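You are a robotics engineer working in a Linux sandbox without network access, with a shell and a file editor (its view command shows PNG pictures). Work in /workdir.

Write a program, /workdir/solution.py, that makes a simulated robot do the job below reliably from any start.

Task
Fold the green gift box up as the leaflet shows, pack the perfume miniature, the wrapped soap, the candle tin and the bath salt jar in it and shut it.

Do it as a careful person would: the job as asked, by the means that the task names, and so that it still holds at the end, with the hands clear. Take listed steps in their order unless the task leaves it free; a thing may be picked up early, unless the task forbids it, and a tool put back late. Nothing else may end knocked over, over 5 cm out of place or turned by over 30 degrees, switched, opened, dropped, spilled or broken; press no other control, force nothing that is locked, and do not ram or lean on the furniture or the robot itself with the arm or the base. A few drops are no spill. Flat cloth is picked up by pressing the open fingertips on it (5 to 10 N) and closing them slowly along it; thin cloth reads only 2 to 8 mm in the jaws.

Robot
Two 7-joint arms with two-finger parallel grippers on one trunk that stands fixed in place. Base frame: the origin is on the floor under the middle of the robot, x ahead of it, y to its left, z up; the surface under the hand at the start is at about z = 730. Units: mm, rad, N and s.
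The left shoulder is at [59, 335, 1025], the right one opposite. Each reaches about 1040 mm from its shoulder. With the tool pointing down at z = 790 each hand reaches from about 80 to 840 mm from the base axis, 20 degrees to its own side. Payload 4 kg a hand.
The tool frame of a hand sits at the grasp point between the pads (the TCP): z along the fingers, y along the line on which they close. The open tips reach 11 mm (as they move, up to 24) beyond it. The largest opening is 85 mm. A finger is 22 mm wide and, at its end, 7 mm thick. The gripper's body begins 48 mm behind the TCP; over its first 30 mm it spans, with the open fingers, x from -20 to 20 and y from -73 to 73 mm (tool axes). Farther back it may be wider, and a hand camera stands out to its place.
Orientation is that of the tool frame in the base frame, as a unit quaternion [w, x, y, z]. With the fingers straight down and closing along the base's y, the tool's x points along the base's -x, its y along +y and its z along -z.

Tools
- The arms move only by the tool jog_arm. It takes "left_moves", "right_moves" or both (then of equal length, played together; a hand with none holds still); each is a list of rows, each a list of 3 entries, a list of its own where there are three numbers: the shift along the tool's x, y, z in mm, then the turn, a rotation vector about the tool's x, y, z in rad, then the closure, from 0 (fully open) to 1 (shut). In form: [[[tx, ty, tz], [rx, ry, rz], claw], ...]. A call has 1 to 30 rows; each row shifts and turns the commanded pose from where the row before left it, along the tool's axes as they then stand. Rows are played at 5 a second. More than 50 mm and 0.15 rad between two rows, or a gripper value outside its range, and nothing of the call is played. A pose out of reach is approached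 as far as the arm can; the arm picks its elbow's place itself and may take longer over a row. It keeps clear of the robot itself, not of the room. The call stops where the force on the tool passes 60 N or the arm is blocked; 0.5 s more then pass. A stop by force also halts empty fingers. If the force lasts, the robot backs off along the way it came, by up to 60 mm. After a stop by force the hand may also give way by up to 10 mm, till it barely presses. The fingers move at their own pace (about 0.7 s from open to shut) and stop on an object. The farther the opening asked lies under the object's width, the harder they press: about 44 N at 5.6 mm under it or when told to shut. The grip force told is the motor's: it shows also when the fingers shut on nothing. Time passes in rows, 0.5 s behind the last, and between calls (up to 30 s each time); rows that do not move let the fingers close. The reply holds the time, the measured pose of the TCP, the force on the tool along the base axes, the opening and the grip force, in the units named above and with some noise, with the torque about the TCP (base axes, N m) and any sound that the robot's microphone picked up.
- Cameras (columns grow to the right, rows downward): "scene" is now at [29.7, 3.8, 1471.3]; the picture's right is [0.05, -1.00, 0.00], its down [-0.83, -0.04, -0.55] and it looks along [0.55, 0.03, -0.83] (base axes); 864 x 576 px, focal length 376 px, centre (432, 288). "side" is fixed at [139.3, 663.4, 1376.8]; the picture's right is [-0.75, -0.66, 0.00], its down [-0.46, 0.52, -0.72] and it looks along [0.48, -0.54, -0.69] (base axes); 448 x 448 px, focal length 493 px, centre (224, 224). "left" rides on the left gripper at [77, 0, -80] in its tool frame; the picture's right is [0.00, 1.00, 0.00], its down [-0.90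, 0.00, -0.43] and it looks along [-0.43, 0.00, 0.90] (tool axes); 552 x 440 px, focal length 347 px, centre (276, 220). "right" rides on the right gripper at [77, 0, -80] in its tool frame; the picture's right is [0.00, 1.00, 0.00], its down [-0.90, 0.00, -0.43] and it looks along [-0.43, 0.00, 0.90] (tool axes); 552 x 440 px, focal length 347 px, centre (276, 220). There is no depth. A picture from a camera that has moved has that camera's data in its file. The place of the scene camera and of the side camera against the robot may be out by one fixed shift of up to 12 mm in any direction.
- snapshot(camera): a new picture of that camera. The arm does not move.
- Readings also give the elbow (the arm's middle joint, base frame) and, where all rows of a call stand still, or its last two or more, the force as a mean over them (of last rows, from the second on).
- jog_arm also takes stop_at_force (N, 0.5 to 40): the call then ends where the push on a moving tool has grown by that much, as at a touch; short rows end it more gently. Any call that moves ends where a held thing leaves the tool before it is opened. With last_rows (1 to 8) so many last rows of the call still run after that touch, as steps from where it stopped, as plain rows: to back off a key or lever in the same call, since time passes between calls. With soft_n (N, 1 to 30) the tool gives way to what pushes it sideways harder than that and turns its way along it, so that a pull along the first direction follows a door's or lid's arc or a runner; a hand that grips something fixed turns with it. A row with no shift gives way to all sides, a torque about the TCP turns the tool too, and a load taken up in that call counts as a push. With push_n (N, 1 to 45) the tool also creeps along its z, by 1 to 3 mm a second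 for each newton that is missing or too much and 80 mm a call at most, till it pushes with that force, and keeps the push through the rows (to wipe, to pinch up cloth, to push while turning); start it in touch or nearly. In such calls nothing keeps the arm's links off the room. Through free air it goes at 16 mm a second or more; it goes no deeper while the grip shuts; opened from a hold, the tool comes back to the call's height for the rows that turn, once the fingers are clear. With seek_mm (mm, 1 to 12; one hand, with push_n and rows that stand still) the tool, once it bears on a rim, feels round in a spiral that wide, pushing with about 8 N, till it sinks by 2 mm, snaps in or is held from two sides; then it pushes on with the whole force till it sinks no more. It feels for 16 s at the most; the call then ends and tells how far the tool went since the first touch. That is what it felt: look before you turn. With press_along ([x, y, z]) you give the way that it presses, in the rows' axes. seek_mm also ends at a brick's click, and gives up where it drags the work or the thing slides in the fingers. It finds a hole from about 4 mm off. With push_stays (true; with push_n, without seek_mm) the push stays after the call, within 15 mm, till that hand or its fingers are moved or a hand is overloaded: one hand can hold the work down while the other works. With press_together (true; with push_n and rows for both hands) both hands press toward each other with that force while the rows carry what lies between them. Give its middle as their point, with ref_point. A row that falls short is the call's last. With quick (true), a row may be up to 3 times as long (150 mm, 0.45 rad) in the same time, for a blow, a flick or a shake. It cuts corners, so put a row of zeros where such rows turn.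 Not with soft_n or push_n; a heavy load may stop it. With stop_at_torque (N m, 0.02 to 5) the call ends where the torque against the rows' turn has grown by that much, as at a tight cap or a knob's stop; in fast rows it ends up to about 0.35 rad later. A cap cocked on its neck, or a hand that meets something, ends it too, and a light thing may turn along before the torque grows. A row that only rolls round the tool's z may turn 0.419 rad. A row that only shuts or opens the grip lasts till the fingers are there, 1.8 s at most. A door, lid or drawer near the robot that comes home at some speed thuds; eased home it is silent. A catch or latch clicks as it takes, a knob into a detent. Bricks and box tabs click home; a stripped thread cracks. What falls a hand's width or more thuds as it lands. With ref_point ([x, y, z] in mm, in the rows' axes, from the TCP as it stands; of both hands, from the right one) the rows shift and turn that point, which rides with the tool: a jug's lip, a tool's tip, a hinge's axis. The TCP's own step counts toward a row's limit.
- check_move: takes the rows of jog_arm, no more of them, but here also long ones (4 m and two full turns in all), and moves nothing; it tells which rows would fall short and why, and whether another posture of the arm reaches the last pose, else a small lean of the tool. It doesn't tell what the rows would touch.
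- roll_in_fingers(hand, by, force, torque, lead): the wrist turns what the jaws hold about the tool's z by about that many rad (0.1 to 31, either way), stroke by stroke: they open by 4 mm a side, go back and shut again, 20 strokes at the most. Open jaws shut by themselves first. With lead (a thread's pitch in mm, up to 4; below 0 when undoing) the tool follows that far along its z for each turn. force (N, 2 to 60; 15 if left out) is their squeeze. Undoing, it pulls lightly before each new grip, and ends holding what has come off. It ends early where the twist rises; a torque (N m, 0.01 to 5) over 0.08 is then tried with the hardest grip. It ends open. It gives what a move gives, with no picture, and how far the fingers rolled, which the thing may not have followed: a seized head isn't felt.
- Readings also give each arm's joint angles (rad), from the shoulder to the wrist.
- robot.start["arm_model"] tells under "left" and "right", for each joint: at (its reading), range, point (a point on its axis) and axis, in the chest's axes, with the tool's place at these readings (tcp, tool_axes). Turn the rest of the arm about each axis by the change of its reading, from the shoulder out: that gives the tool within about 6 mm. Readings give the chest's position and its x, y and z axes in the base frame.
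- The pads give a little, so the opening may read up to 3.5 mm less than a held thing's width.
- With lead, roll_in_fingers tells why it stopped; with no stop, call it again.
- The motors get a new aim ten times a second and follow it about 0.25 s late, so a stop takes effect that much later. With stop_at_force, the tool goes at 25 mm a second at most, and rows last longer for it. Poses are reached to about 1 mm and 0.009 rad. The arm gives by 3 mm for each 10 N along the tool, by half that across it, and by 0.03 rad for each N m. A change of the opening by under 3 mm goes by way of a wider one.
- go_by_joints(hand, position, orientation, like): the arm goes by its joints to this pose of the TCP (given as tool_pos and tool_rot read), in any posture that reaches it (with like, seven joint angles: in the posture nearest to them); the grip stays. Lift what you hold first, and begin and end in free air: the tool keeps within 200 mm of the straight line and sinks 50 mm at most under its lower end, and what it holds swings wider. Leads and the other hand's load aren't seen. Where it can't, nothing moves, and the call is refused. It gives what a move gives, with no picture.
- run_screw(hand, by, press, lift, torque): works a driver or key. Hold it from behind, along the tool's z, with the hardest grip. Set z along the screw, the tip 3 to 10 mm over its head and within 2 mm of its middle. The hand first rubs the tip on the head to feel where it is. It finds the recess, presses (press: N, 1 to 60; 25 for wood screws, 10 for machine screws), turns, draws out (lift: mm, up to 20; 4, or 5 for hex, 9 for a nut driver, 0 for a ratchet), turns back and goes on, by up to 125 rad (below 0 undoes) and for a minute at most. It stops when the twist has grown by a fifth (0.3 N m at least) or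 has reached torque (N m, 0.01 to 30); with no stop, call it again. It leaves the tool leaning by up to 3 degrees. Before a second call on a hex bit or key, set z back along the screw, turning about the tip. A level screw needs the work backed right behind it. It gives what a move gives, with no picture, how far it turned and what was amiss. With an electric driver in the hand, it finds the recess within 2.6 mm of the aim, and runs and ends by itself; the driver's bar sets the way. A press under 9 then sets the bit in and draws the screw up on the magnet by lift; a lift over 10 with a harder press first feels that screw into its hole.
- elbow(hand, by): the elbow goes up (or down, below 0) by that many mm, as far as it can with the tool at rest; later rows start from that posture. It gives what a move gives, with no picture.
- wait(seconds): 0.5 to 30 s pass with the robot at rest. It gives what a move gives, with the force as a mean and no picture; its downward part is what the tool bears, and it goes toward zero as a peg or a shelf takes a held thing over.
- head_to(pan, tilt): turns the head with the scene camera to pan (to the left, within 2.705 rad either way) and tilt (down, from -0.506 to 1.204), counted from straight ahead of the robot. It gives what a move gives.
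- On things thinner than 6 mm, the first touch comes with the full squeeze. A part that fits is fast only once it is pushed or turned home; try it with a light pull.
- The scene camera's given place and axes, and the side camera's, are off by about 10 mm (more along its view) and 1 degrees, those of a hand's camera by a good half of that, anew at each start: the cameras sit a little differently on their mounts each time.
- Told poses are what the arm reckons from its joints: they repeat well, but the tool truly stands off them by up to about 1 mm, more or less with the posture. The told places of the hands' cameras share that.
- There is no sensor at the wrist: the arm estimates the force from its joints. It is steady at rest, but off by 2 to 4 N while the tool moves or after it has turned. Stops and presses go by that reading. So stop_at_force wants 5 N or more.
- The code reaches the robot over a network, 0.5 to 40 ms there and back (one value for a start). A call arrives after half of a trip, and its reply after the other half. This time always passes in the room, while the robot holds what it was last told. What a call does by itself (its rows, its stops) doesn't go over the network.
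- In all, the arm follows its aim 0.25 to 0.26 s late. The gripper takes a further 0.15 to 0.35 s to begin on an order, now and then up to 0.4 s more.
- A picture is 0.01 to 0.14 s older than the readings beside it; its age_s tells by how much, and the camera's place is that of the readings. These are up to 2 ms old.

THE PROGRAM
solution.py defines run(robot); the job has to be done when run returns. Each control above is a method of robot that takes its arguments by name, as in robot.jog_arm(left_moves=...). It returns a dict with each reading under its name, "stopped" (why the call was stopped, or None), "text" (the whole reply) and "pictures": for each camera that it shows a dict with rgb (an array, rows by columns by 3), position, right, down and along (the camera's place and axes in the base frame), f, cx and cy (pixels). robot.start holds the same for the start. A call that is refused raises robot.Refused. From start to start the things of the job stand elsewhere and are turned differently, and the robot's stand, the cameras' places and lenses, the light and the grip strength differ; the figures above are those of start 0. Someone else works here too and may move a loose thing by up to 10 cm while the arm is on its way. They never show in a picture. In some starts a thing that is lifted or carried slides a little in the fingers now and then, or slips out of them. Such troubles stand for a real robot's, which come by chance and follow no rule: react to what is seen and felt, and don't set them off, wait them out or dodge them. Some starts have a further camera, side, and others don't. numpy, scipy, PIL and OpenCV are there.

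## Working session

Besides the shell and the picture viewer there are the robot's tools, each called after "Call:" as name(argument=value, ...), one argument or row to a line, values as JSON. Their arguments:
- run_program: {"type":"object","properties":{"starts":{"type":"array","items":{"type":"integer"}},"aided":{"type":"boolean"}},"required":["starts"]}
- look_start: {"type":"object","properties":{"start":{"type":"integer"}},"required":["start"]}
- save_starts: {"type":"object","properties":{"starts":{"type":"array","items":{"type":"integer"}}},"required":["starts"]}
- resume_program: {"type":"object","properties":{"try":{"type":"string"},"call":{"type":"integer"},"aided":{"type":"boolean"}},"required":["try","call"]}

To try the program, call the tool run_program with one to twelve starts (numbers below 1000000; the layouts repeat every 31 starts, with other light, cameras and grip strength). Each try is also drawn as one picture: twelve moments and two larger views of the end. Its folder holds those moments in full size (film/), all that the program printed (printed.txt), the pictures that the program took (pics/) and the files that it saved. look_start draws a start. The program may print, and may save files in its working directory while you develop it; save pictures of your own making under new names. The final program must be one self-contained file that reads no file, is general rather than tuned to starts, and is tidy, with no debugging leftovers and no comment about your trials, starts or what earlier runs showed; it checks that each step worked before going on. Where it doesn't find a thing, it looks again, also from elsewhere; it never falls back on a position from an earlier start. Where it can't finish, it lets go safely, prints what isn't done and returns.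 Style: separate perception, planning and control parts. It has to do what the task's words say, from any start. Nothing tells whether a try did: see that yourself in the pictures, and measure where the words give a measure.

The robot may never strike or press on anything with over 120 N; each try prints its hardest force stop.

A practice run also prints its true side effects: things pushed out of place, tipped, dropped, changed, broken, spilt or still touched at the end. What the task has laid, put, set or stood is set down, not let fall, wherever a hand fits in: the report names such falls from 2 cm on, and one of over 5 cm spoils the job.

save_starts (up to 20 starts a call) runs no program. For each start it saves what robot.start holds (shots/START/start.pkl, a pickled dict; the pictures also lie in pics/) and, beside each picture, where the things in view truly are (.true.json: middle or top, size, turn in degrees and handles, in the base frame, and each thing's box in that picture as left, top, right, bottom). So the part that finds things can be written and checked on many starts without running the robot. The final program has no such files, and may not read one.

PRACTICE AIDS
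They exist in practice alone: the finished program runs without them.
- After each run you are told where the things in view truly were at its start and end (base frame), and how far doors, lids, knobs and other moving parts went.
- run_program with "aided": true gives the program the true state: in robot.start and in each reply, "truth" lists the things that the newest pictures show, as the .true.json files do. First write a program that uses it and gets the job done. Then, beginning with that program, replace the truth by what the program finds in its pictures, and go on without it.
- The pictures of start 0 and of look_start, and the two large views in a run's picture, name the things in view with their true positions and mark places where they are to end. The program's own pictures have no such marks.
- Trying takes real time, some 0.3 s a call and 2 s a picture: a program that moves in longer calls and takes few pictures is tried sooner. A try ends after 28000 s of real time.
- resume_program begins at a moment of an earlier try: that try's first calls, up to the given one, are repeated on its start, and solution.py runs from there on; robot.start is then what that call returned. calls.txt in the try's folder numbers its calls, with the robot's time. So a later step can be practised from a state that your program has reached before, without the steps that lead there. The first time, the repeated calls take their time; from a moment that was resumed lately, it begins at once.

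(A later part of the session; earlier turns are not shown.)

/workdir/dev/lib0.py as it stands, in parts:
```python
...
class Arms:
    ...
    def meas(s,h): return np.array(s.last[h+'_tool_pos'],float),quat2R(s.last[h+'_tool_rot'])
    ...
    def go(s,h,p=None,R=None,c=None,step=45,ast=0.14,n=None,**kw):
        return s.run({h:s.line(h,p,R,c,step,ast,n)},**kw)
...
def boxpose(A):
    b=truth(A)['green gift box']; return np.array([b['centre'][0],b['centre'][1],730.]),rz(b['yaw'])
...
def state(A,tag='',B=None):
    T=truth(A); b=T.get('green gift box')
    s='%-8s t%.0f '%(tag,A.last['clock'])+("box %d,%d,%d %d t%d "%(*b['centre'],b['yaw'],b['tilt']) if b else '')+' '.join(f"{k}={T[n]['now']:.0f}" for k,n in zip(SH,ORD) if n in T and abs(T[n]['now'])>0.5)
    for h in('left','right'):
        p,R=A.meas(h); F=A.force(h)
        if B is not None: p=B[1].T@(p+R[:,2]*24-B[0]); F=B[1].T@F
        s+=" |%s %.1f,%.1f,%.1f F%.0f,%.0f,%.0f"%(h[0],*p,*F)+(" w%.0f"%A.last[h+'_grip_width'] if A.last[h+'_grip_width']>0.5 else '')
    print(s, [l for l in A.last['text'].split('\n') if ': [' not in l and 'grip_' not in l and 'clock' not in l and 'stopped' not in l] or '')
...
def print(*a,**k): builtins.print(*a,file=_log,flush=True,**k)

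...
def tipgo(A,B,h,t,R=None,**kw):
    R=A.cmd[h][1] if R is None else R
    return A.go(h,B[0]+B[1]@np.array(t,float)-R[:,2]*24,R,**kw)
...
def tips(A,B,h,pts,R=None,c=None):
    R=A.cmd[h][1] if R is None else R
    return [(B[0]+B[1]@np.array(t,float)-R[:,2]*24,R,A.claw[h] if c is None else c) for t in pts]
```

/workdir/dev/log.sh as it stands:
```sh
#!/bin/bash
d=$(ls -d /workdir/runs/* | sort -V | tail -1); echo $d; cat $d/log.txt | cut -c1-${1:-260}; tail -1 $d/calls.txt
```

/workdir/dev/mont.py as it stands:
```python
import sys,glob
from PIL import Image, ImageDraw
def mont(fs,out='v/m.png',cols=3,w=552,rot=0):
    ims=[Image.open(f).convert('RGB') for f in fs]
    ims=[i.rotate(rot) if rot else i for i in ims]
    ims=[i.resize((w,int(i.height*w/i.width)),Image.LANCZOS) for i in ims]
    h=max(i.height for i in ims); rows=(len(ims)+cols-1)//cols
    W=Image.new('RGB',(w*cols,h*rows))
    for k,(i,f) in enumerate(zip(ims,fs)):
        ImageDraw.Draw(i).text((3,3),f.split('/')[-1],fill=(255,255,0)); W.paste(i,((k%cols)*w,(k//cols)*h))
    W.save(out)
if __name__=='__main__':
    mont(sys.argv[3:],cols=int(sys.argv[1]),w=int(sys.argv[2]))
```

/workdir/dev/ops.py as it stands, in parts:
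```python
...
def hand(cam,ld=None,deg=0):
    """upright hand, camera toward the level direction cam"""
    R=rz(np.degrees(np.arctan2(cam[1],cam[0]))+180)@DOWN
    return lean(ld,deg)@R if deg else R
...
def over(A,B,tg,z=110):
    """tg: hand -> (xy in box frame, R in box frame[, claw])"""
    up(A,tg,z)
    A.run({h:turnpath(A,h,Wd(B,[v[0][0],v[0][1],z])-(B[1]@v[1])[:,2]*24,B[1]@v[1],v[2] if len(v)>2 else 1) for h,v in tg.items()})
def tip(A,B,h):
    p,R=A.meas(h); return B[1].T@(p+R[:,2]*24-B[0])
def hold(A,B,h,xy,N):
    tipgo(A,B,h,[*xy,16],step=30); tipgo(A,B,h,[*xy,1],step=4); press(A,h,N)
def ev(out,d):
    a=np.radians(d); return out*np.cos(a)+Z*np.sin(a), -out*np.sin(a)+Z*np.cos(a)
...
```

View /workdir/runs/016_start22/film.png

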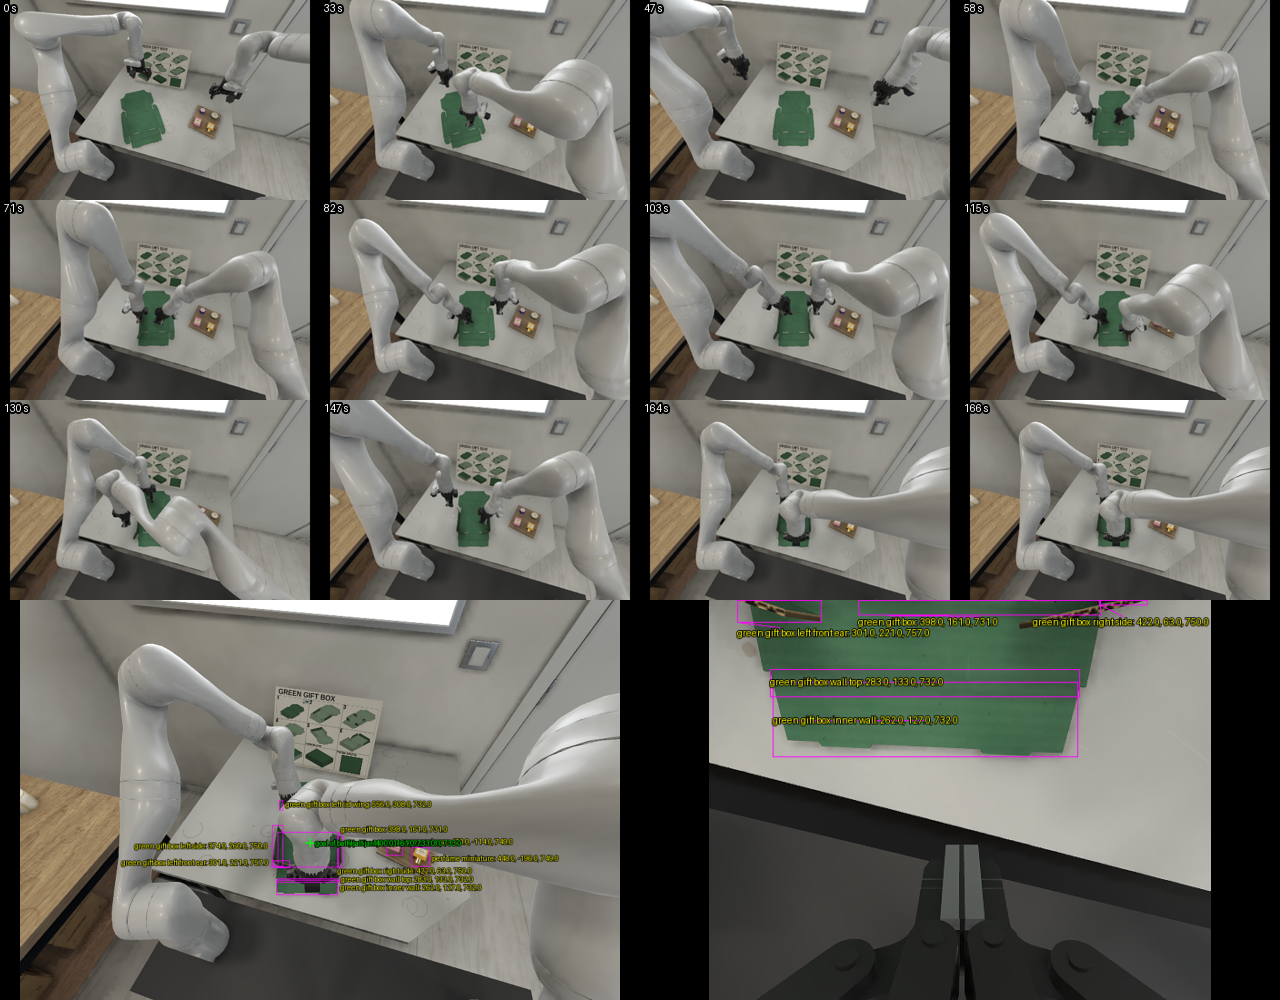

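```bash
cd /workdir && cat > dev/e7.py <<'EOF'
def run(robot):
    A=Arms(robot); A.claw={'left':1,'right':1}
    # commanded pose of the holder is unknown after a resume: lift and press again
    A.go('left',A.cmd['left'][0]+Z*40); A.last=robot.wait(seconds=0.5)
    B=boxpose(A); h='right'
    print(A.meas('left'),tip(A,B,'left'))
    over(A,B,{'left':((-20,30),hand([-0.5,1],[-0.5,1],25))},z=40)
    hold(A,B,'left',(-20,30),35); B=boxpose(A); state(A,'hold',B)
    H=np.array([10,-76.5,0]); out=np.array([0,-1.,0]); o=out*10.6; L=81.5; N=9; T=3
    tipgo(A,B,h,H+o+out*(L+8)+Z*8,step=30); tipgo(A,B,h,H+o+out*(L+8)-Z*0.5,step=3)
    tipgo(A,B,h,H+o+out*(L-GIVE*N)-Z*0.5,step=4); state(A,'in',B)
    for d0 in range(0,70,10):
        pts=[]
        for d in np.linspace(d0,d0+10,5)[1:]:
            e,t=ev(out,d); pts.append(H+o+e*(L-GIVE*N)+t*GIVE*T*np.interp(d,[0,14,25,40],[0,.57,.86,1]))
        A.run({h:tips(A,B,h,pts)}); state(A,'arc%d'%d,B)
    robot.snapshot(camera='side'); robot.snapshot(camera='right')
    tipgo(A,B,h,H+o+out*(L+5)+Z*(L*0.8),step=10); state(A,'off',B)
    robot.snapshot(camera='side'); robot.snapshot(camera='right')
EOF
cat dev/lib0.py dev/ops.py dev/e7.py > solution.py
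```

```text
(no output)
```

Call:
resume_program(
  try="runs/016_start22",
  call=88,
  aided=true,
)

```text
start 22: the program ran to its end; ended at 187 s after 22 calls; force stops 0; side effects: coffret is still touched; picture: runs/017_start22/film.png
truly, at the start (base frame, mm): green gift box middle [383.0, 244.0, 731.0], turned -58.0 degrees; perfume miniature middle [448.0, -196.0, 749.0], turned 75.0 degrees; green gift box inside top [384.0, 245.0, 733.0], turned -58.0 degrees; wrapped soap middle [470.0, -114.0, 749.0], turned 79.0 degrees; candle tin middle [544.0, -222.0, 750.0], turned 75.0 degrees; bath salt jar middle [566.0, -141.0, 751.0], turned 75.0 degrees; goods board middle [505.0, -168.0, 734.0], turned 75.0 degrees; green gift box lid middle [541.0, 342.0, 731.0], turned to 0.0 degrees (shut 90.0, open 0.0); green gift box right lid wing middle [599.0, 254.0, 731.0], turned to 0.0 degrees (shut 90.0, open 0.0); green gift box back wall middle [464.0, 295.0, 731.0], turned to -0.0 degrees (shut 90.0, open 0.0); green gift box right back ear middle [525.0, 196.0, 731.0], turned to 0.0 degrees (shut 90.0, open 0.0); green gift box lid flap middle [614.0, 388.0, 731.0], turned to 0.0 degrees (shut 90.0, open 0.0); green gift box left lid wing middle [487.0, 434.0, 731.0], turned to 0.0 degrees (shut 90.0, open 0.0); green gift box left back ear middle [403.0, 392.0, 731.0], turned to 0.0 degrees (shut 90.0, open 0.0); green gift box right side middle [444.0, 146.0, 731.0], turned to 0.0 degrees (shut 90.0, open 0.0); gift box leaflet middle [848.0, 229.0, 863.0], turned -90.0 degrees
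truly, at the end (base frame, mm): green gift box middle [397.0, 161.0, 731.0], turned -76.0 degrees; perfume miniature middle [448.0, -196.0, 749.0], turned 75.0 degrees; green gift box inside top [399.0, 162.0, 733.0], turned -76.0 degrees; wrapped soap middle [470.0, -114.0, 749.0], turned 79.0 degrees; candle tin middle [544.0, -222.0, 750.0], turned 75.0 degrees; bath salt jar middle [566.0, -141.0, 751.0], turned 75.0 degrees; green gift box left back ear middle [451.0, 259.0, 756.0], turned to 85.4 degrees (shut 90.0, open 0.0); green gift box inner wall middle [269.0, 130.0, 762.0], turned to 0.8 degrees (shut 90.0, open 0.0); green gift box back wall middle [490.0, 184.0, 731.0], turned to 0.3 degrees (shut 90.0, open 0.0); green gift box left side middle [373.0, 261.0, 750.0], turned to 71.3 degrees (shut 90.0, open 0.0); green gift box wall top middle [288.0, 134.0, 751.0], turned to 0.6 degrees (shut 90.0, open 0.0); green gift box front wall middle [307.0, 139.0, 741.0], turned to 28.3 degrees (shut 90.0, open 0.0); green gift box left front ear middle [300.0, 221.0, 757.0], turned to 73.0 degrees (shut 90.0, open 0.0); green gift box right side middle [422.0, 63.0, 750.0], turned to 75.6 degrees (shut 90.0, open 0.0); green gift box right front ear middle [340.0, 66.0, 755.0], turned to 75.3 degrees (shut 90.0, open 0.0); green gift box lid middle [578.0, 206.0, 732.0], turned to -0.2 degrees (shut 90.0, open 0.0)
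truly, parts that move: green gift box lid turns from 90 (shut) to 0 (open) degrees: 0 at the start, -0.2 to 0.1 on the way, -0.2 at the end; green gift box right lid wing turns from 90 (shut) to 0 (open) degrees: 0 at the start, 0 to 0.2 on the way, 0.2 at the end; green gift box back wall turns from 90 (shut) to 0 (open) degrees: -0 at the start, -0.1 to 0.3 on the way, 0.3 at the end; green gift box right back ear turns from 90 (shut) to 0 (open) degrees: 0 at the start, 0 to 74.2 on the way, 74 at the end; green gift box lid flap turns from 90 (shut) to 0 (open) degrees: 0 at the start, 0 to 0.3 on the way, 0.3 at the end; green gift box left lid wing turns from 90 (shut) to 0 (open) degrees: 0 at the start, 0 to 0.3 on the way, 0.3 at the end; green gift box left back ear turns from 90 (shut) to 0 (open) degrees: 0 at the start, -28.8 to 168.7 on the way, 85.4 at the end; green gift box right side turns from 90 (shut) to 0 (open) degrees: 0 at the start, 0 to 77.6 on the way, 75.6 at the end
```

```bash
cd /workdir && dev/log.sh && d=$(ls -d runs/* | sort -V | tail -1) && python3 dev/mont.py 4 400 $d/pics/*.png
```

```text
/workdir/runs/017_start22
(array([444.2, 207.1, 784.6]), array([[ 0.7,  0.7, -0.3],
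       [ 0.6, -0.7, -0.3],
       [-0.4, -0. , -0.9]])) [-28.6  47.9  32.9]
hold     t172 box 397,161,731 -76 t0 Ls=71 Rs=78 Lfe=73 Rfe=75 Lbe=85 Rbe=74 WT=1 |l -23.0,26.3,6.9 F-1,-1,36 |r 24.1,-171.6,110.3 F-2,2,-2 
in       t176 box 397,161,731 -76 t0 Ls=71 Rs=78 Lfe=73 Rfe=75 Lbe=85 Rbe=74 WT=1 |l -23.0,26.4,6.9 F-1,-0,36 |r 9.7,-168.2,0.3 F-2,-4,3 
arc10    t177 box 397,161,731 -76 t0 Ls=71 Rs=78 Lfe=73 Rfe=75 Lbe=85 Rbe=74 FW=6 WT=3 IW=3 |l -23.1,26.4,6.9 F-1,0,36 |r 9.9,-166.8,12.2 F-2,-4,-3 
arc20    t178 box 397,161,731 -76 t0 Ls=71 Rs=78 Lfe=73 Rfe=75 Lbe=85 Rbe=74 FW=11 WT=8 IW=7 |l -23.1,26.5,6.9 F-2,0,36 |r 10.0,-163.4,25.4 F-3,-5,-2 
arc30    t180 box 397,161,731 -76 t0 Ls=71 Rs=78 Lfe=73 Rfe=75 Lbe=85 Rbe=74 FW=18 WT=12 IW=10 |l -23.1,26.4,6.8 F-2,1,36 |r 9.7,-157.3,38.0 F-1,-6,-1 
arc40    t181 box 397,161,731 -76 t0 Ls=71 Rs=78 Lfe=73 Rfe=75 Lbe=85 Rbe=74 FW=28 WT=12 IW=11 |l -23.1,26.5,6.8 F-2,2,36 |r 9.9,-149.6,50.0 F-1,-6,2 
arc50    t182 box 397,161,731 -76 t0 Ls=71 Rs=78 Lfe=73 Rfe=75 Lbe=85 Rbe=74 FW=39 WT=14 IW=12 |l -23.1,26.5,6.8 F-3,1,36 |r 9.9,-137.8,59.5 F-2,-4,1 
arc60    t184 box 397,161,731 -76 t0 Ls=71 Rs=77 Lfe=73 Rfe=77 Lbe=85 Rbe=74 FW=52 WT=11 IW=10 |l -23.1,26.5,6.8 F-3,2,36 |r 9.7,-125.4,66.4 F-3,-1,-1 
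arc70    t185 box 397,161,731 -76 t0 Ls=71 Rs=76 Lfe=78 Rfe=80 Lbe=85 Rbe=74 FW=63 WT=10 IW=9 |l -23.1,26.5,6.8 F-3,2,36 |r 9.5,-112.6,71.4 F-2,-2,-0 
off      t187 box 397,161,731 -76 t0 Ls=71 Rs=76 Lfe=73 Rfe=75 Lbe=85 Rbe=74 FW=28 WT=1 IW=1 |l -23.1,26.5,6.8 F-3,2,36 |r 9.6,-174.2,65.2 F-1,3,-2 
110 187.2 s snapshot
```

View /workdir/v/m.png

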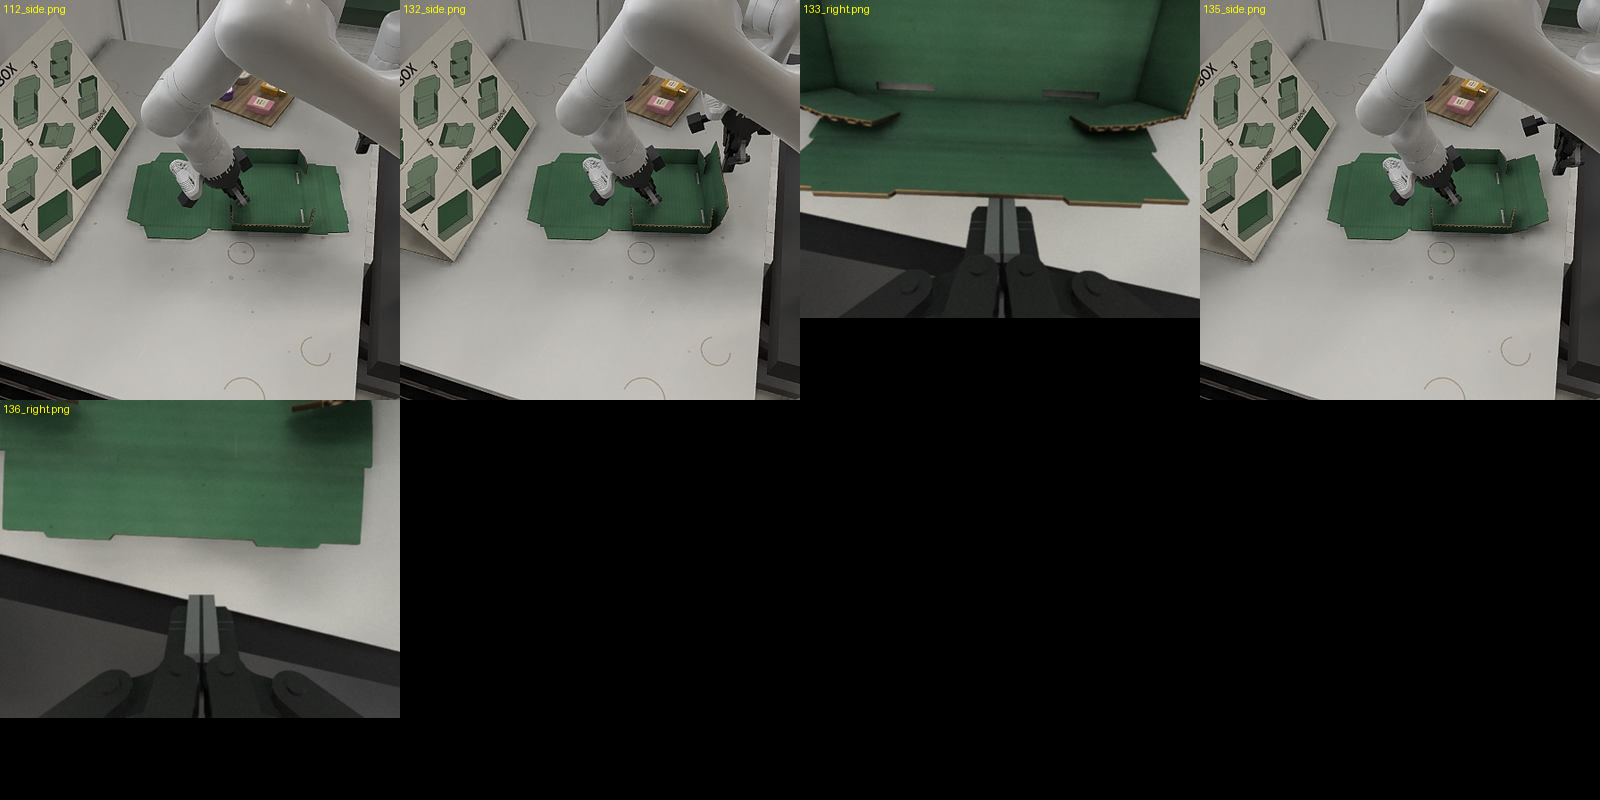

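```bash
cd /workdir && cat > dev/e8.py <<'EOF'
def run(robot):
    A=Arms(robot); A.claw={'left':1,'right':1}
    A.last=robot.wait(seconds=0.5)
    B=boxpose(A); h='right'; x=5
    cl=lambda w:1-w/85
    over(A,B,{h:((x,-190),hand([1,0]),cl(34))},z=70)
    tipgo(A,B,h,[x,-190,28],step=20); state(A,'ready',B)
    pts=[[x,-76.5-80*np.cos(a)-29.5+3,min(64,1.5+80*np.sin(a)-12)] for a in np.radians(np.linspace(28,90,12))]
    A.run({h:tips(A,B,h,pts)}); state(A,'up',B)
    for b0 in (0,30,60):
        pts=[[x,-71+28*np.sin(b)-23.5+1,min(64,41+28*np.cos(b))] for b in np.radians(np.linspace(b0,b0+30,4)[1:])]
        A.run({h:tips(A,B,h,pts)}); state(A,'over',B)
    robot.snapshot(camera='side'); robot.snapshot(camera='right')
    for w,z in((34,36),(34,26),(30,19),(24,15),(17,12),(10,11),(4,11)):
        A.run({h:tips(A,B,h,[[x,-78+max(w,10)/2,z]]*3,c=cl(w))}); state(A,'w%d'%w,B)
    robot.snapshot(camera='side'); robot.snapshot(camera='right')
    A.run({h:tips(A,B,h,[[x,-73,11]]*3,c=cl(34))}); state(A,'open',B)
    robot.snapshot(camera='side'); robot.snapshot(camera='right')
EOF
cat dev/lib0.py dev/ops.py dev/e8.py > solution.py
cat > dev/show.sh <<'EOF'
#!/bin/bash
cd /workdir; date; dev/log.sh; d=$(ls -d runs/* | sort -V | tail -1)
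python3 dev/mont.py ${1:-4} ${2:-400} $(ls $d/pics/*.png | tail -n ${3:-6})
EOF
chmod +x dev/show.sh
```

```text
(no output)
```

Call:
resume_program(
  try="runs/017_start22",
  call=110,
  aided=true,
)

```text
start 22: the program ran to its end; ended at 215 s after 22 calls; force stops 0; side effects: coffret is still touched; coffret inner is still touched; picture: runs/018_start22/film.png
truly, at the start (base frame, mm): green gift box middle [383.0, 244.0, 731.0], turned -58.0 degrees; perfume miniature middle [448.0, -196.0, 749.0], turned 75.0 degrees; green gift box inside top [384.0, 245.0, 733.0], turned -58.0 degrees; wrapped soap middle [470.0, -114.0, 749.0], turned 79.0 degrees; candle tin middle [544.0, -222.0, 750.0], turned 75.0 degrees; bath salt jar middle [566.0, -141.0, 751.0], turned 75.0 degrees; goods board middle [505.0, -168.0, 734.0], turned 75.0 degrees; green gift box lid middle [541.0, 342.0, 731.0], turned to 0.0 degrees (shut 90.0, open 0.0); green gift box right lid wing middle [599.0, 254.0, 731.0], turned to 0.0 degrees (shut 90.0, open 0.0); green gift box back wall middle [464.0, 295.0, 731.0], turned to -0.0 degrees (shut 90.0, open 0.0); green gift box right back ear middle [525.0, 196.0, 731.0], turned to 0.0 degrees (shut 90.0, open 0.0); green gift box lid flap middle [614.0, 388.0, 731.0], turned to 0.0 degrees (shut 90.0, open 0.0); green gift box left lid wing middle [487.0, 434.0, 731.0], turned to 0.0 degrees (shut 90.0, open 0.0); green gift box left back ear middle [403.0, 392.0, 731.0], turned to 0.0 degrees (shut 90.0, open 0.0); green gift box right side middle [444.0, 146.0, 731.0], turned to 0.0 degrees (shut 90.0, open 0.0); gift box leaflet middle [848.0, 229.0, 863.0], turned -90.0 degrees
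truly, at the end (base frame, mm): green gift box middle [397.0, 162.0, 731.0], turned -76.0 degrees; perfume miniature middle [448.0, -196.0, 749.0], turned 75.0 degrees; green gift box inside top [399.0, 162.0, 733.0], turned -76.0 degrees; wrapped soap middle [470.0, -114.0, 749.0], turned 79.0 degrees; candle tin middle [544.0, -222.0, 750.0], turned 75.0 degrees; bath salt jar middle [566.0, -141.0, 751.0], turned 75.0 degrees; green gift box wall top middle [330.0, 145.0, 771.0], turned to 45.7 degrees (shut 90.0, open 0.0); green gift box inner wall middle [348.0, 150.0, 783.0], turned to 4.6 degrees (shut 90.0, open 0.0); green gift box front wall middle [325.0, 144.0, 751.0], turned to 97.2 degrees (shut 90.0, open 0.0); green gift box left back ear middle [450.0, 261.0, 757.0], turned to 85.3 degrees (shut 90.0, open 0.0); green gift box back wall middle [490.0, 185.0, 731.0], turned to 0.3 degrees (shut 90.0, open 0.0); green gift box left side middle [373.0, 262.0, 749.0], turned to 68.2 degrees (shut 90.0, open 0.0); green gift box left front ear middle [317.0, 228.0, 757.0], turned to 117.1 degrees (shut 90.0, open 0.0); green gift box right back ear middle [494.0, 101.0, 756.0], turned to 74.0 degrees (shut 90.0, open 0.0); green gift box right side middle [422.0, 62.0, 750.0], turned to 71.8 degrees (shut 90.0, open 0.0); green gift box lid middle [578.0, 206.0, 732.0], turned to -0.2 degrees (shut 90.0, open 0.0)
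truly, parts that move: green gift box lid turns from 90 (shut) to 0 (open) degrees: 0 at the start, -0.2 to 0 on the way, -0.2 at the end; green gift box right lid wing turns from 90 (shut) to 0 (open) degrees: 0 at the start, 0 to 0 on the way, 0 at the end; green gift box back wall turns from 90 (shut) to 0 (open) degrees: -0 at the start, -0 to 0.3 on the way, 0.3 at the end; green gift box right back ear turns from 90 (shut) to 0 (open) degrees: 0 at the start, 0 to 74.1 on the way, 74 at the end; green gift box lid flap turns from 90 (shut) to 0 (open) degrees: 0 at the start, 0 to 0 on the way, 0 at the end; green gift box left lid wing turns from 90 (shut) to 0 (open) degrees: 0 at the start, 0 to 0.3 on the way, 0.3 at the end; green gift box left back ear turns from 90 (shut) to 0 (open) degrees: 0 at the start, 0 to 85.4 on the way, 85.3 at the end; green gift box right side turns from 90 (shut) to 0 (open) degrees: 0 at the start, 0 to 77.6 on the way, 71.8 at the end
```

```bash
/workdir/dev/show.sh 3 450 6
```

```text
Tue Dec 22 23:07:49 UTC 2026
/workdir/runs/018_start22
ready    t193 box 397,162,731 -76 t0 Ls=71 Rs=76 Lfe=73 Rfe=75 Lbe=85 Rbe=74 FW=28 WT=1 IW=1 |l -23.3,26.5,6.7 F-2,2,37 |r 5.4,-189.8,27.3 F-3,2,-1 w34 
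up       t196 box 397,162,731 -76 t0 Ls=71 Rs=75 Lfe=89 Rfe=89 Lbe=85 Rbe=74 FW=88 WT=6 IW=5 |l -23.3,26.5,6.7 F-1,2,37 |r 5.6,-103.1,63.7 F-2,-1,-2 w34 
over     t197 box 397,162,731 -76 t0 Ls=71 Rs=74 Lfe=113 Rfe=122 Lbe=85 Rbe=74 FW=97 WT=12 IW=9 |l -23.3,26.5,6.7 F-1,2,37 |r 5.3,-81.1,63.0 F-2,-1,-1 w34 
over     t198 box 397,162,731 -76 t0 Ls=69 Rs=73 Lfe=125 Rfe=136 Lbe=85 Rbe=74 FW=100 WT=19 IW=13 |l -23.3,26.5,6.7 F-1,2,37 |r 5.2,-67.7,57.7 F-2,1,5 w36 
over     t200 box 397,162,731 -76 t0 Ls=68 Rs=73 Lfe=123 Rfe=135 Lbe=85 Rbe=74 FW=100 WT=30 IW=12 |l -23.3,26.5,6.7 F-1,2,37 |r 4.1,-63.3,44.8 F-1,1,5 w37 
w34      t201 box 397,162,731 -76 t0 Ls=67 Rs=72 Lfe=118 Rfe=130 Lbe=85 Rbe=74 FW=99 WT=34 IW=11 |l -23.3,26.5,6.7 F-2,2,36 |r 3.6,-58.8,39.2 F-2,2,4 w38 
w34      t202 box 397,162,731 -76 t0 Ls=66 Rs=71 Lfe=122 Rfe=134 Lbe=85 Rbe=74 FW=100 WT=36 IW=11 |l -23.3,26.5,6.7 F-1,1,37 |r 3.4,-58.2,31.2 F-0,0,5 w39 
w30      t204 box 397,162,731 -76 t0 Ls=65 Rs=71 Lfe=129 Rfe=143 Lbe=85 Rbe=74 FW=102 WT=39 IW=10 |l -23.3,26.5,6.7 F-1,1,37 |r 3.6,-61.1,24.7 F-3,-0,8 w34 
w24      t205 box 397,162,731 -76 t0 Ls=65 Rs=70 Lfe=122 Rfe=128 Lbe=85 Rbe=74 FW=99 WT=41 IW=12 |l -23.3,26.5,6.7 F-1,1,36 |r 3.4,-62.8,24.0 F0,1,13 w34 
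w17      t206 box 397,162,731 -76 t0 Ls=65 Rs=70 Lfe=118 Rfe=115 Lbe=85 Rbe=74 FW=96 WT=44 IW=12 |l -23.3,26.5,6.7 F-1,1,36 |r 3.3,-64.5,24.2 F1,2,18 w33 
w10      t207 box 397,162,731 -76 t0 Ls=66 Rs=71 Lfe=111 Rfe=107 Lbe=85 Rbe=74 FW=89 WT=54 IW=13 |l -23.3,26.5,6.7 F-1,0,36 |r 3.0,-67.9,22.2 F1,1,17 w33 
w4       t213 box 397,162,731 -76 t0 Ls=67 Rs=71 Lfe=111 Rfe=107 Lbe=85 Rbe=74 FW=88 WT=56 IW=13 |l -23.4,26.4,6.7 F-2,1,36 |r 3.2,-68.4,21.4 F1,1,16 w33 
open     t215 box 397,162,731 -76 t0 Ls=68 Rs=72 Lfe=117 Rfe=119 Lbe=85 Rbe=74 FW=97 WT=46 IW=5 |l -23.4,26.4,6.7 F-2,2,37 |r 2.5,-66.7,26.0 F-1,2,3 w39 
132 215.5 s snapshot
```

View /workdir/v/m.png

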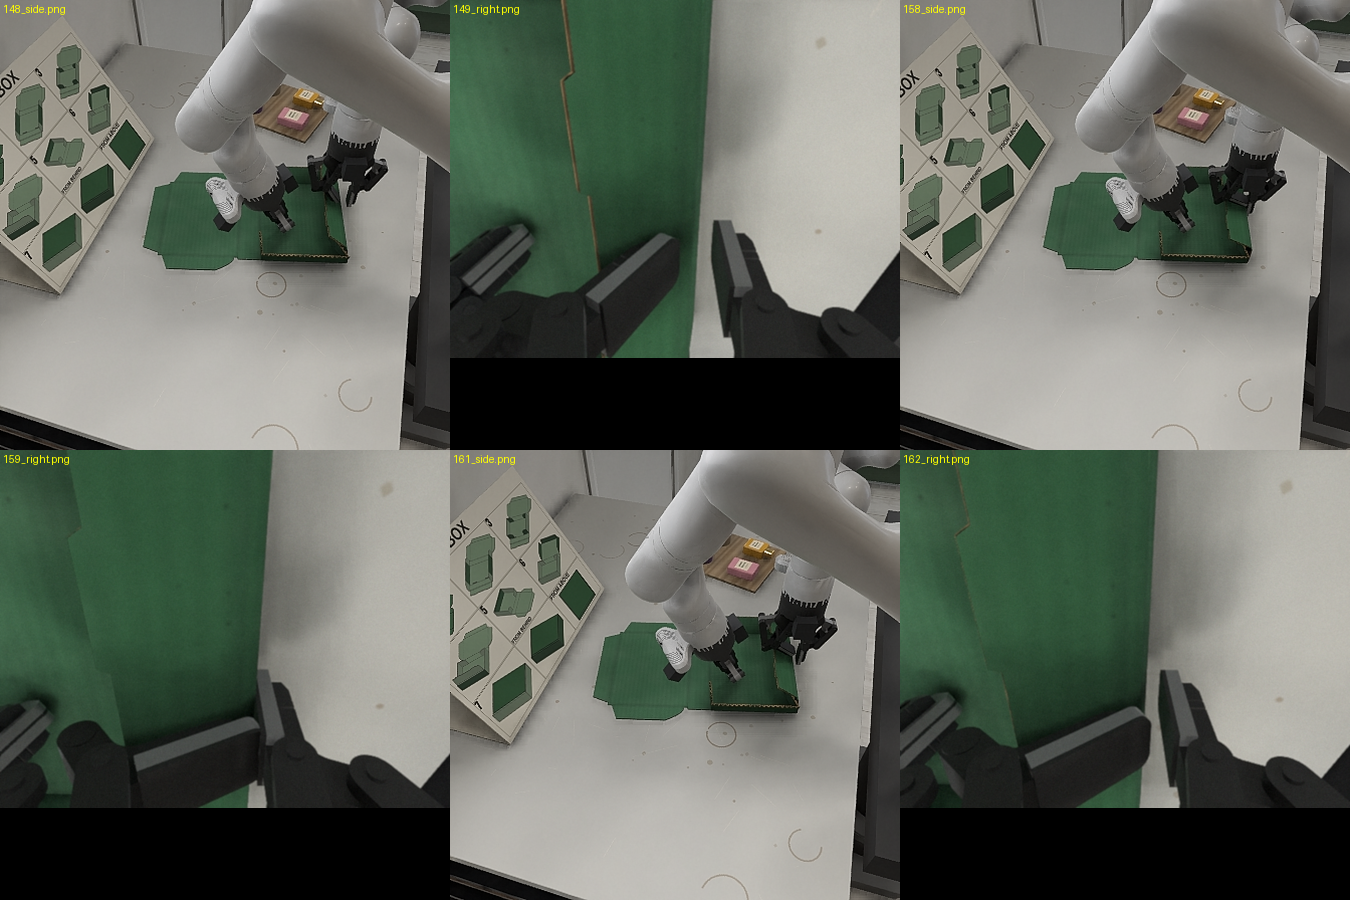

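```bash
cd /workdir && cat > dev/e9.py <<'EOF'
def run(robot):
    A=Arms(robot); A.claw={'left':1,'right':1}
    A.last=robot.wait(seconds=0.5)
    B=boxpose(A); h='right'; H=np.array([96.5,0,1.5]); out=np.array([1.,0,0]); o=out*10.6; r=27
    def P(d,T=7):
        e,t=ev(out,d); return H+o+e*r-t*1.5+t*GIVE*T
    def down(a,T=7): A.run({h:tips(A,B,h,[P(d,T) for d in np.linspace(80,a,7)])})
    def back(a): A.run({h:tips(A,B,h,[P(d,0) for d in np.linspace(a-10,70,5)]+[H+o+out*20+Z*r])})
    down(135); state(A,'135',B)
    for k in range(2):
        A.last=robot.wait(seconds=10); state(A,'held',B)
    back(135); state(A,'rest',B)
    for k in range(4):
        down(135); back(135); state(A,'cyc',B)
    for a,T in((150,20),(160,25),(170,30),(178,35)):
        down(a,T); state(A,'ov%d'%a,B); back(a); state(A,'rest',B)
    robot.snapshot(camera='side'); robot.snapshot(camera='right')
EOF
cat dev/lib0.py dev/ops.py dev/e9.py > solution.py
```

```text
(no output)
```

Call:
resume_program(
  try="runs/015_start22",
  call=46,
  aided=true,
)

```text
start 22: the program ran to its end; ended at 156 s after 23 calls; force stops 0; side effects: coffret is still touched; picture: runs/019_start22/film.png
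truly, at the start (base frame, mm): green gift box middle [383.0, 244.0, 731.0], turned -58.0 degrees; perfume miniature middle [448.0, -196.0, 749.0], turned 75.0 degrees; green gift box inside top [384.0, 245.0, 733.0], turned -58.0 degrees; wrapped soap middle [470.0, -114.0, 749.0], turned 79.0 degrees; candle tin middle [544.0, -222.0, 750.0], turned 75.0 degrees; bath salt jar middle [566.0, -141.0, 751.0], turned 75.0 degrees; goods board middle [505.0, -168.0, 734.0], turned 75.0 degrees; green gift box lid middle [541.0, 342.0, 731.0], turned to 0.0 degrees (shut 90.0, open 0.0); green gift box right lid wing middle [599.0, 254.0, 731.0], turned to 0.0 degrees (shut 90.0, open 0.0); green gift box back wall middle [464.0, 295.0, 731.0], turned to -0.0 degrees (shut 90.0, open 0.0); green gift box right back ear middle [525.0, 196.0, 731.0], turned to 0.0 degrees (shut 90.0, open 0.0); green gift box lid flap middle [614.0, 388.0, 731.0], turned to 0.0 degrees (shut 90.0, open 0.0); green gift box left lid wing middle [487.0, 434.0, 731.0], turned to 0.0 degrees (shut 90.0, open 0.0); green gift box left back ear middle [403.0, 392.0, 731.0], turned to 0.0 degrees (shut 90.0, open 0.0); green gift box right side middle [444.0, 146.0, 731.0], turned to 0.0 degrees (shut 90.0, open 0.0); gift box leaflet middle [848.0, 229.0, 863.0], turned -90.0 degrees
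truly, at the end (base frame, mm): green gift box middle [400.0, 163.0, 731.0], turned -74.0 degrees; perfume miniature middle [448.0, -196.0, 749.0], turned 75.0 degrees; green gift box inside top [401.0, 164.0, 733.0], turned -74.0 degrees; wrapped soap middle [470.0, -114.0, 749.0], turned 79.0 degrees; candle tin middle [544.0, -222.0, 750.0], turned 75.0 degrees; bath salt jar middle [566.0, -141.0, 751.0], turned 75.0 degrees; green gift box right side middle [425.0, 71.0, 751.0], turned to 92.5 degrees (shut 90.0, open 0.0); green gift box left side middle [373.0, 260.0, 750.0], turned to 78.5 degrees (shut 90.0, open 0.0); green gift box right back ear middle [515.0, 82.0, 751.0], turned to -41.1 degrees (shut 90.0, open 0.0); green gift box back wall middle [492.0, 189.0, 732.0], turned to 0.4 degrees (shut 90.0, open 0.0); green gift box right front ear middle [342.0, 32.0, 751.0], turned to -41.1 degrees (shut 90.0, open 0.0); green gift box front wall middle [307.0, 138.0, 732.0], turned to 0.1 degrees (shut 90.0, open 0.0); green gift box wall top middle [286.0, 132.0, 732.0], turned to 0.7 degrees (shut 90.0, open 0.0); green gift box left back ear middle [459.0, 295.0, 748.0], turned to -28.8 degrees (shut 90.0, open 0.0); green gift box left front ear middle [279.0, 245.0, 748.0], turned to -28.8 degrees (shut 90.0, open 0.0); green gift box inner wall middle [265.0, 126.0, 732.0], turned to 0.1 degrees (shut 90.0, open 0.0)
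truly, parts that move: green gift box lid turns from 90 (shut) to 0 (open) degrees: 0 at the start, 0 to 0 on the way, 0 at the end; green gift box right lid wing turns from 90 (shut) to 0 (open) degrees: 0 at the start, 0 to 0.2 on the way, 0.2 at the end; green gift box back wall turns from 90 (shut) to 0 (open) degrees: -0 at the start, -0 to 0.4 on the way, 0.4 at the end; green gift box right back ear turns from 90 (shut) to 0 (open) degrees: 0 at the start, -78.8 to 0.2 on the way, -41.1 at the end; green gift box lid flap turns from 90 (shut) to 0 (open) degrees: 0 at the start, 0 to 0.3 on the way, 0.3 at the end; green gift box left lid wing turns from 90 (shut) to 0 (open) degrees: 0 at the start, 0 to 0.3 on the way, 0.3 at the end; green gift box left back ear turns from 90 (shut) to 0 (open) degrees: 0 at the start, -46.8 to 0.1 on the way, -28.8 at the end; green gift box right side turns from 90 (shut) to 0 (open) degrees: 0 at the start, 0 to 162.2 on the way, 92.5 at the end
```

```bash
/workdir/dev/show.sh 2 450 2
```

```text
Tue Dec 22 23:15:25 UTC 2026
/workdir/runs/019_start22
135      t104 box 400,163,731 -74 t0 Ls=79 Rs=141 Lfe=-29 Rfe=-33 Lbe=-29 Rbe=-33 WT=1 |l -7.1,3.7,7.4 F-3,-1,42 |r 87.3,0.7,19.9 F2,1,1 
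held     t115 box 400,163,731 -74 t0 Ls=79 Rs=141 Lfe=-29 Rfe=-33 Lbe=-29 Rbe=-33 WT=1 |l -7.1,3.6,7.4 F-3,-1,42 |r 87.1,0.6,19.8 F2,1,1 
held     t125 box 399,163,731 -74 t0 Ls=79 Rs=141 Lfe=-29 Rfe=-33 Lbe=-29 Rbe=-33 WT=1 |l -7.2,3.7,7.4 F-3,-1,42 |r 87.1,0.6,19.8 F2,1,1 
rest     t127 box 399,163,731 -74 t0 Ls=79 Rs=81 Lfe=-29 Rfe=-33 Lbe=-29 Rbe=-33 WT=1 |l -7.2,3.7,7.4 F-4,-2,41 |r 127.8,-0.3,28.8 F-1,1,-2 
cyc      t130 box 399,163,731 -74 t0 Ls=79 Rs=81 Lfe=-29 Rfe=-33 Lbe=-29 Rbe=-33 WT=1 |l -7.2,3.7,7.4 F-3,-1,42 |r 127.9,-0.4,29.0 F-0,2,-1 
cyc      t134 box 399,163,731 -74 t0 Ls=79 Rs=81 Lfe=-29 Rfe=-33 Lbe=-29 Rbe=-33 WT=1 |l -7.1,3.6,7.4 F-4,-1,42 |r 128.2,-0.3,28.9 F-3,1,-1 
cyc      t138 box 399,163,731 -74 t0 Ls=79 Rs=81 Lfe=-29 Rfe=-33 Lbe=-29 Rbe=-33 WT=1 |l -7.1,3.6,7.4 F-3,-1,42 |r 128.3,-0.4,29.0 F-1,2,-2 
cyc      t142 box 399,163,731 -74 t0 Ls=79 Rs=81 Lfe=-29 Rfe=-33 Lbe=-29 Rbe=-33 WT=1 |l -7.1,3.6,7.4 F-2,-1,41 |r 128.7,-0.9,28.4 F-1,1,-2 
ov150    t144 box 399,163,731 -74 t0 Ls=79 Rs=158 Lfe=-29 Rfe=-70 Lbe=-29 Rbe=-69 WT=1 |l -7.1,3.6,7.3 F-3,-1,43 |r 81.4,-0.8,13.1 F5,-2,12 
rest     t145 box 399,163,731 -74 t0 Ls=79 Rs=84 Lfe=-29 Rfe=-34 Lbe=-29 Rbe=-34 WT=1 |l -7.1,3.6,7.4 F-3,-0,43 |r 128.7,-0.6,29.2 F-1,3,-2 
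ov160    t147 box 399,163,731 -74 t0 Ls=79 Rs=161 Lfe=-29 Rfe=-78 Lbe=-29 Rbe=-78 WT=1 |l -7.1,3.6,7.4 F-3,-1,41 |r 79.5,-0.6,12.3 F6,-5,23 
rest     t149 box 399,163,731 -74 t0 Ls=79 Rs=87 Lfe=-29 Rfe=-37 Lbe=-29 Rbe=-37 WT=1 |l -7.2,3.7,7.4 F-4,-2,43 |r 129.4,-1.0,28.6 F-2,2,-2 
ov170    t151 box 399,163,731 -74 t0 Ls=79 Rs=162 Lfe=-29 Rfe=-79 Lbe=-29 Rbe=-79 WT=1 |l -7.2,3.7,7.3 F-3,-2,41 |r 79.4,-0.4,11.6 F9,-10,34 
rest     t153 box 399,163,731 -74 t0 Ls=79 Rs=90 Lfe=-29 Rfe=-39 Lbe=-29 Rbe=-39 WT=1 |l -7.2,3.7,7.4 F-4,-2,43 |r 128.3,-0.8,28.3 F-0,2,-2 
ov178    t154 box 400,163,731 -74 t0 Ls=78 Rs=162 Lfe=-29 Rfe=-79 Lbe=-29 Rbe=-79 WT=1 |l -7.2,3.7,7.3 F-4,-0,43 |r 78.2,-0.1,11.5 F9,-14,47 
rest     t156 box 400,163,731 -74 t0 Ls=78 Rs=92 Lfe=-29 Rfe=-41 Lbe=-29 Rbe=-41 WT=1 |l -7.3,3.7,7.4 F-4,-1,44 |r 129.0,-0.8,29.1 F-3,2,-1 
69 156.3 s snapshot
```

```bash
cd /workdir && cat > dev/e9.py <<'EOF'
def run(robot):
    A=Arms(robot); A.claw={'left':1,'right':1}
    A.last=robot.wait(seconds=0.5)
    B=boxpose(A); h='right'; H=np.array([96.5,0,1.5]); out=np.array([1.,0,0]); o=out*10.6; r=27
    def P(d,T=7):
        e,t=ev(out,d); return H+o+e*r-t*1.5+t*GIVE*T
    def down(a,T=7): A.run({h:tips(A,B,h,[P(d,T) for d in np.linspace(80,a,7)])})
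    def back(a): A.run({h:tips(A,B,h,[P(d,0) for d in np.linspace(a-10,70,5)]+[H+o+out*20+Z*r])})
    down(150,20); state(A,'150',B)
    A.last=robot.wait(seconds=8); state(A,'held',B)
    back(150); state(A,'rest',B)
    for k in range(3):
        down(150,20); state(A,'dn',B); back(150); state(A,'cyc',B)
    down(165,30); state(A,'165',B)
    A.last=robot.wait(seconds=8); state(A,'held',B)
    back(150); state(A,'rest',B)
EOF
cat dev/lib0.py dev/ops.py dev/e9.py > solution.py
```

```text
(no output)
```

Call:
resume_program(
  try="runs/015_start22",
  call=46,
  aided=true,
)

```text
start 22: the program ran to its end; ended at 138 s after 13 calls; force stops 0; side effects: coffret is still touched; picture: runs/020_start22/film.png
truly, at the start (base frame, mm): green gift box middle [383.0, 244.0, 731.0], turned -58.0 degrees; perfume miniature middle [448.0, -196.0, 749.0], turned 75.0 degrees; green gift box inside top [384.0, 245.0, 733.0], turned -58.0 degrees; wrapped soap middle [470.0, -114.0, 749.0], turned 79.0 degrees; candle tin middle [544.0, -222.0, 750.0], turned 75.0 degrees; bath salt jar middle [566.0, -141.0, 751.0], turned 75.0 degrees; goods board middle [505.0, -168.0, 734.0], turned 75.0 degrees; green gift box lid middle [541.0, 342.0, 731.0], turned to 0.0 degrees (shut 90.0, open 0.0); green gift box right lid wing middle [599.0, 254.0, 731.0], turned to 0.0 degrees (shut 90.0, open 0.0); green gift box back wall middle [464.0, 295.0, 731.0], turned to -0.0 degrees (shut 90.0, open 0.0); green gift box right back ear middle [525.0, 196.0, 731.0], turned to 0.0 degrees (shut 90.0, open 0.0); green gift box lid flap middle [614.0, 388.0, 731.0], turned to 0.0 degrees (shut 90.0, open 0.0); green gift box left lid wing middle [487.0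, 434.0, 731.0], turned to 0.0 degrees (shut 90.0, open 0.0); green gift box left back ear middle [403.0, 392.0, 731.0], turned to 0.0 degrees (shut 90.0, open 0.0); green gift box right side middle [444.0, 146.0, 731.0], turned to 0.0 degrees (shut 90.0, open 0.0); gift box leaflet middle [848.0, 229.0, 863.0], turned -90.0 degrees
truly, at the end (base frame, mm): green gift box middle [400.0, 164.0, 731.0], turned -74.0 degrees; perfume miniature middle [448.0, -196.0, 749.0], turned 75.0 degrees; green gift box inside top [401.0, 164.0, 733.0], turned -74.0 degrees; wrapped soap middle [470.0, -114.0, 749.0], turned 79.0 degrees; candle tin middle [544.0, -222.0, 750.0], turned 75.0 degrees; bath salt jar middle [566.0, -141.0, 751.0], turned 75.0 degrees; green gift box right side middle [425.0, 73.0, 750.0], turned to 96.9 degrees (shut 90.0, open 0.0); green gift box left side middle [373.0, 260.0, 750.0], turned to 78.6 degrees (shut 90.0, open 0.0); green gift box right back ear middle [515.0, 82.0, 752.0], turned to -45.2 degrees (shut 90.0, open 0.0); green gift box right front ear middle [343.0, 33.0, 752.0], turned to -45.2 degrees (shut 90.0, open 0.0); green gift box back wall middle [492.0, 190.0, 731.0], turned to 0.3 degrees (shut 90.0, open 0.0); green gift box front wall middle [308.0, 138.0, 732.0], turned to 0.1 degrees (shut 90.0, open 0.0); green gift box wall top middle [286.0, 132.0, 732.0], turned to 0.7 degrees (shut 90.0, open 0.0); green gift box left back ear middle [459.0, 295.0, 748.0], turned to -28.8 degrees (shut 90.0, open 0.0); green gift box left front ear middle [279.0, 246.0, 748.0], turned to -28.8 degrees (shut 90.0, open 0.0); green gift box inner wall middle [265.0, 126.0, 732.0], turned to 0.1 degrees (shut 90.0, open 0.0)
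truly, parts that move: green gift box lid turns from 90 (shut) to 0 (open) degrees: 0 at the start, 0 to 0 on the way, 0 at the end; green gift box right lid wing turns from 90 (shut) to 0 (open) degrees: 0 at the start, 0 to 0 on the way, 0 at the end; green gift box back wall turns from 90 (shut) to 0 (open) degrees: -0 at the start, -0 to 0.3 on the way, 0.3 at the end; green gift box right back ear turns from 90 (shut) to 0 (open) degrees: 0 at the start, -78.9 to 0 on the way, -45.2 at the end; green gift box lid flap turns from 90 (shut) to 0 (open) degrees: 0 at the start, 0 to 0 on the way, 0 at the end; green gift box left lid wing turns from 90 (shut) to 0 (open) degrees: 0 at the start, 0 to 0 on the way, 0 at the end; green gift box left back ear turns from 90 (shut) to 0 (open) degrees: 0 at the start, -28.9 to 0 on the way, -28.8 at the end; green gift box right side turns from 90 (shut) to 0 (open) degrees: 0 at the start, 0 to 161.6 on the way, 96.9 at the end
```

```bash
/workdir/dev/log.sh
```

```text
/workdir/runs/020_start22
150      t104 box 400,163,731 -74 t0 Ls=79 Rs=159 Lfe=-29 Rfe=-71 Lbe=-29 Rbe=-71 WT=1 |l -7.1,3.7,7.4 F-3,-1,42 |r 80.6,0.6,13.4 F6,-3,11 
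held     t113 box 400,163,731 -74 t0 Ls=79 Rs=160 Lfe=-29 Rfe=-76 Lbe=-29 Rbe=-76 WT=1 |l -7.3,3.8,7.4 F-3,-1,42 |r 80.4,0.7,12.9 F6,-2,10 
rest     t114 box 400,163,731 -74 t0 Ls=79 Rs=95 Lfe=-29 Rfe=-43 Lbe=-29 Rbe=-43 WT=1 |l -7.3,3.8,7.4 F-4,-1,42 |r 127.8,0.3,29.2 F-2,2,-2 
dn       t116 box 400,163,731 -74 t0 Ls=79 Rs=159 Lfe=-29 Rfe=-74 Lbe=-29 Rbe=-74 WT=1 |l -7.3,3.8,7.4 F-3,-0,42 |r 80.7,1.0,12.9 F6,-2,12 
cyc      t118 box 400,163,731 -74 t0 Ls=79 Rs=95 Lfe=-29 Rfe=-43 Lbe=-29 Rbe=-43 WT=1 |l -7.3,3.8,7.4 F-3,-1,42 |r 128.1,0.2,29.0 F-1,2,-1 
dn       t120 box 400,163,731 -74 t0 Ls=79 Rs=159 Lfe=-29 Rfe=-73 Lbe=-29 Rbe=-73 WT=1 |l -7.3,3.8,7.4 F-3,-2,41 |r 80.6,0.6,13.2 F5,-2,11 
cyc      t122 box 400,163,731 -74 t0 Ls=79 Rs=95 Lfe=-29 Rfe=-43 Lbe=-29 Rbe=-43 WT=1 |l -7.3,3.8,7.4 F-3,-2,42 |r 128.2,0.3,29.2 F-1,1,-2 
dn       t124 box 400,163,731 -74 t0 Ls=79 Rs=159 Lfe=-29 Rfe=-73 Lbe=-29 Rbe=-73 WT=1 |l -7.3,3.8,7.4 F-3,-1,41 |r 80.7,0.4,12.9 F6,-1,12 
cyc      t126 box 400,163,731 -74 t0 Ls=79 Rs=95 Lfe=-29 Rfe=-43 Lbe=-29 Rbe=-43 WT=1 |l -7.3,3.8,7.4 F-4,-2,43 |r 127.8,1.2,28.7 F-3,2,-2 
165      t128 box 400,163,731 -74 t0 Ls=79 Rs=162 Lfe=-29 Rfe=-79 Lbe=-29 Rbe=-79 WT=1 |l -7.3,3.8,7.3 F-3,-1,42 |r 77.8,1.9,12.0 F9,-9,33 
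held     t137 box 400,164,731 -74 t0 Ls=79 Rs=162 Lfe=-29 Rfe=-79 Lbe=-29 Rbe=-79 WT=1 |l -7.4,4.0,7.3 F-3,-1,43 |r 77.5,2.3,12.0 F8,-8,31 
rest     t138 box 400,164,731 -74 t0 Ls=79 Rs=97 Lfe=-29 Rfe=-45 Lbe=-29 Rbe=-45 WT=1 |l -7.5,4.1,7.4 F-4,-0,42 |r 127.7,0.8,29.0 F-2,1,-1 
59 138.4 s jog_arm
```

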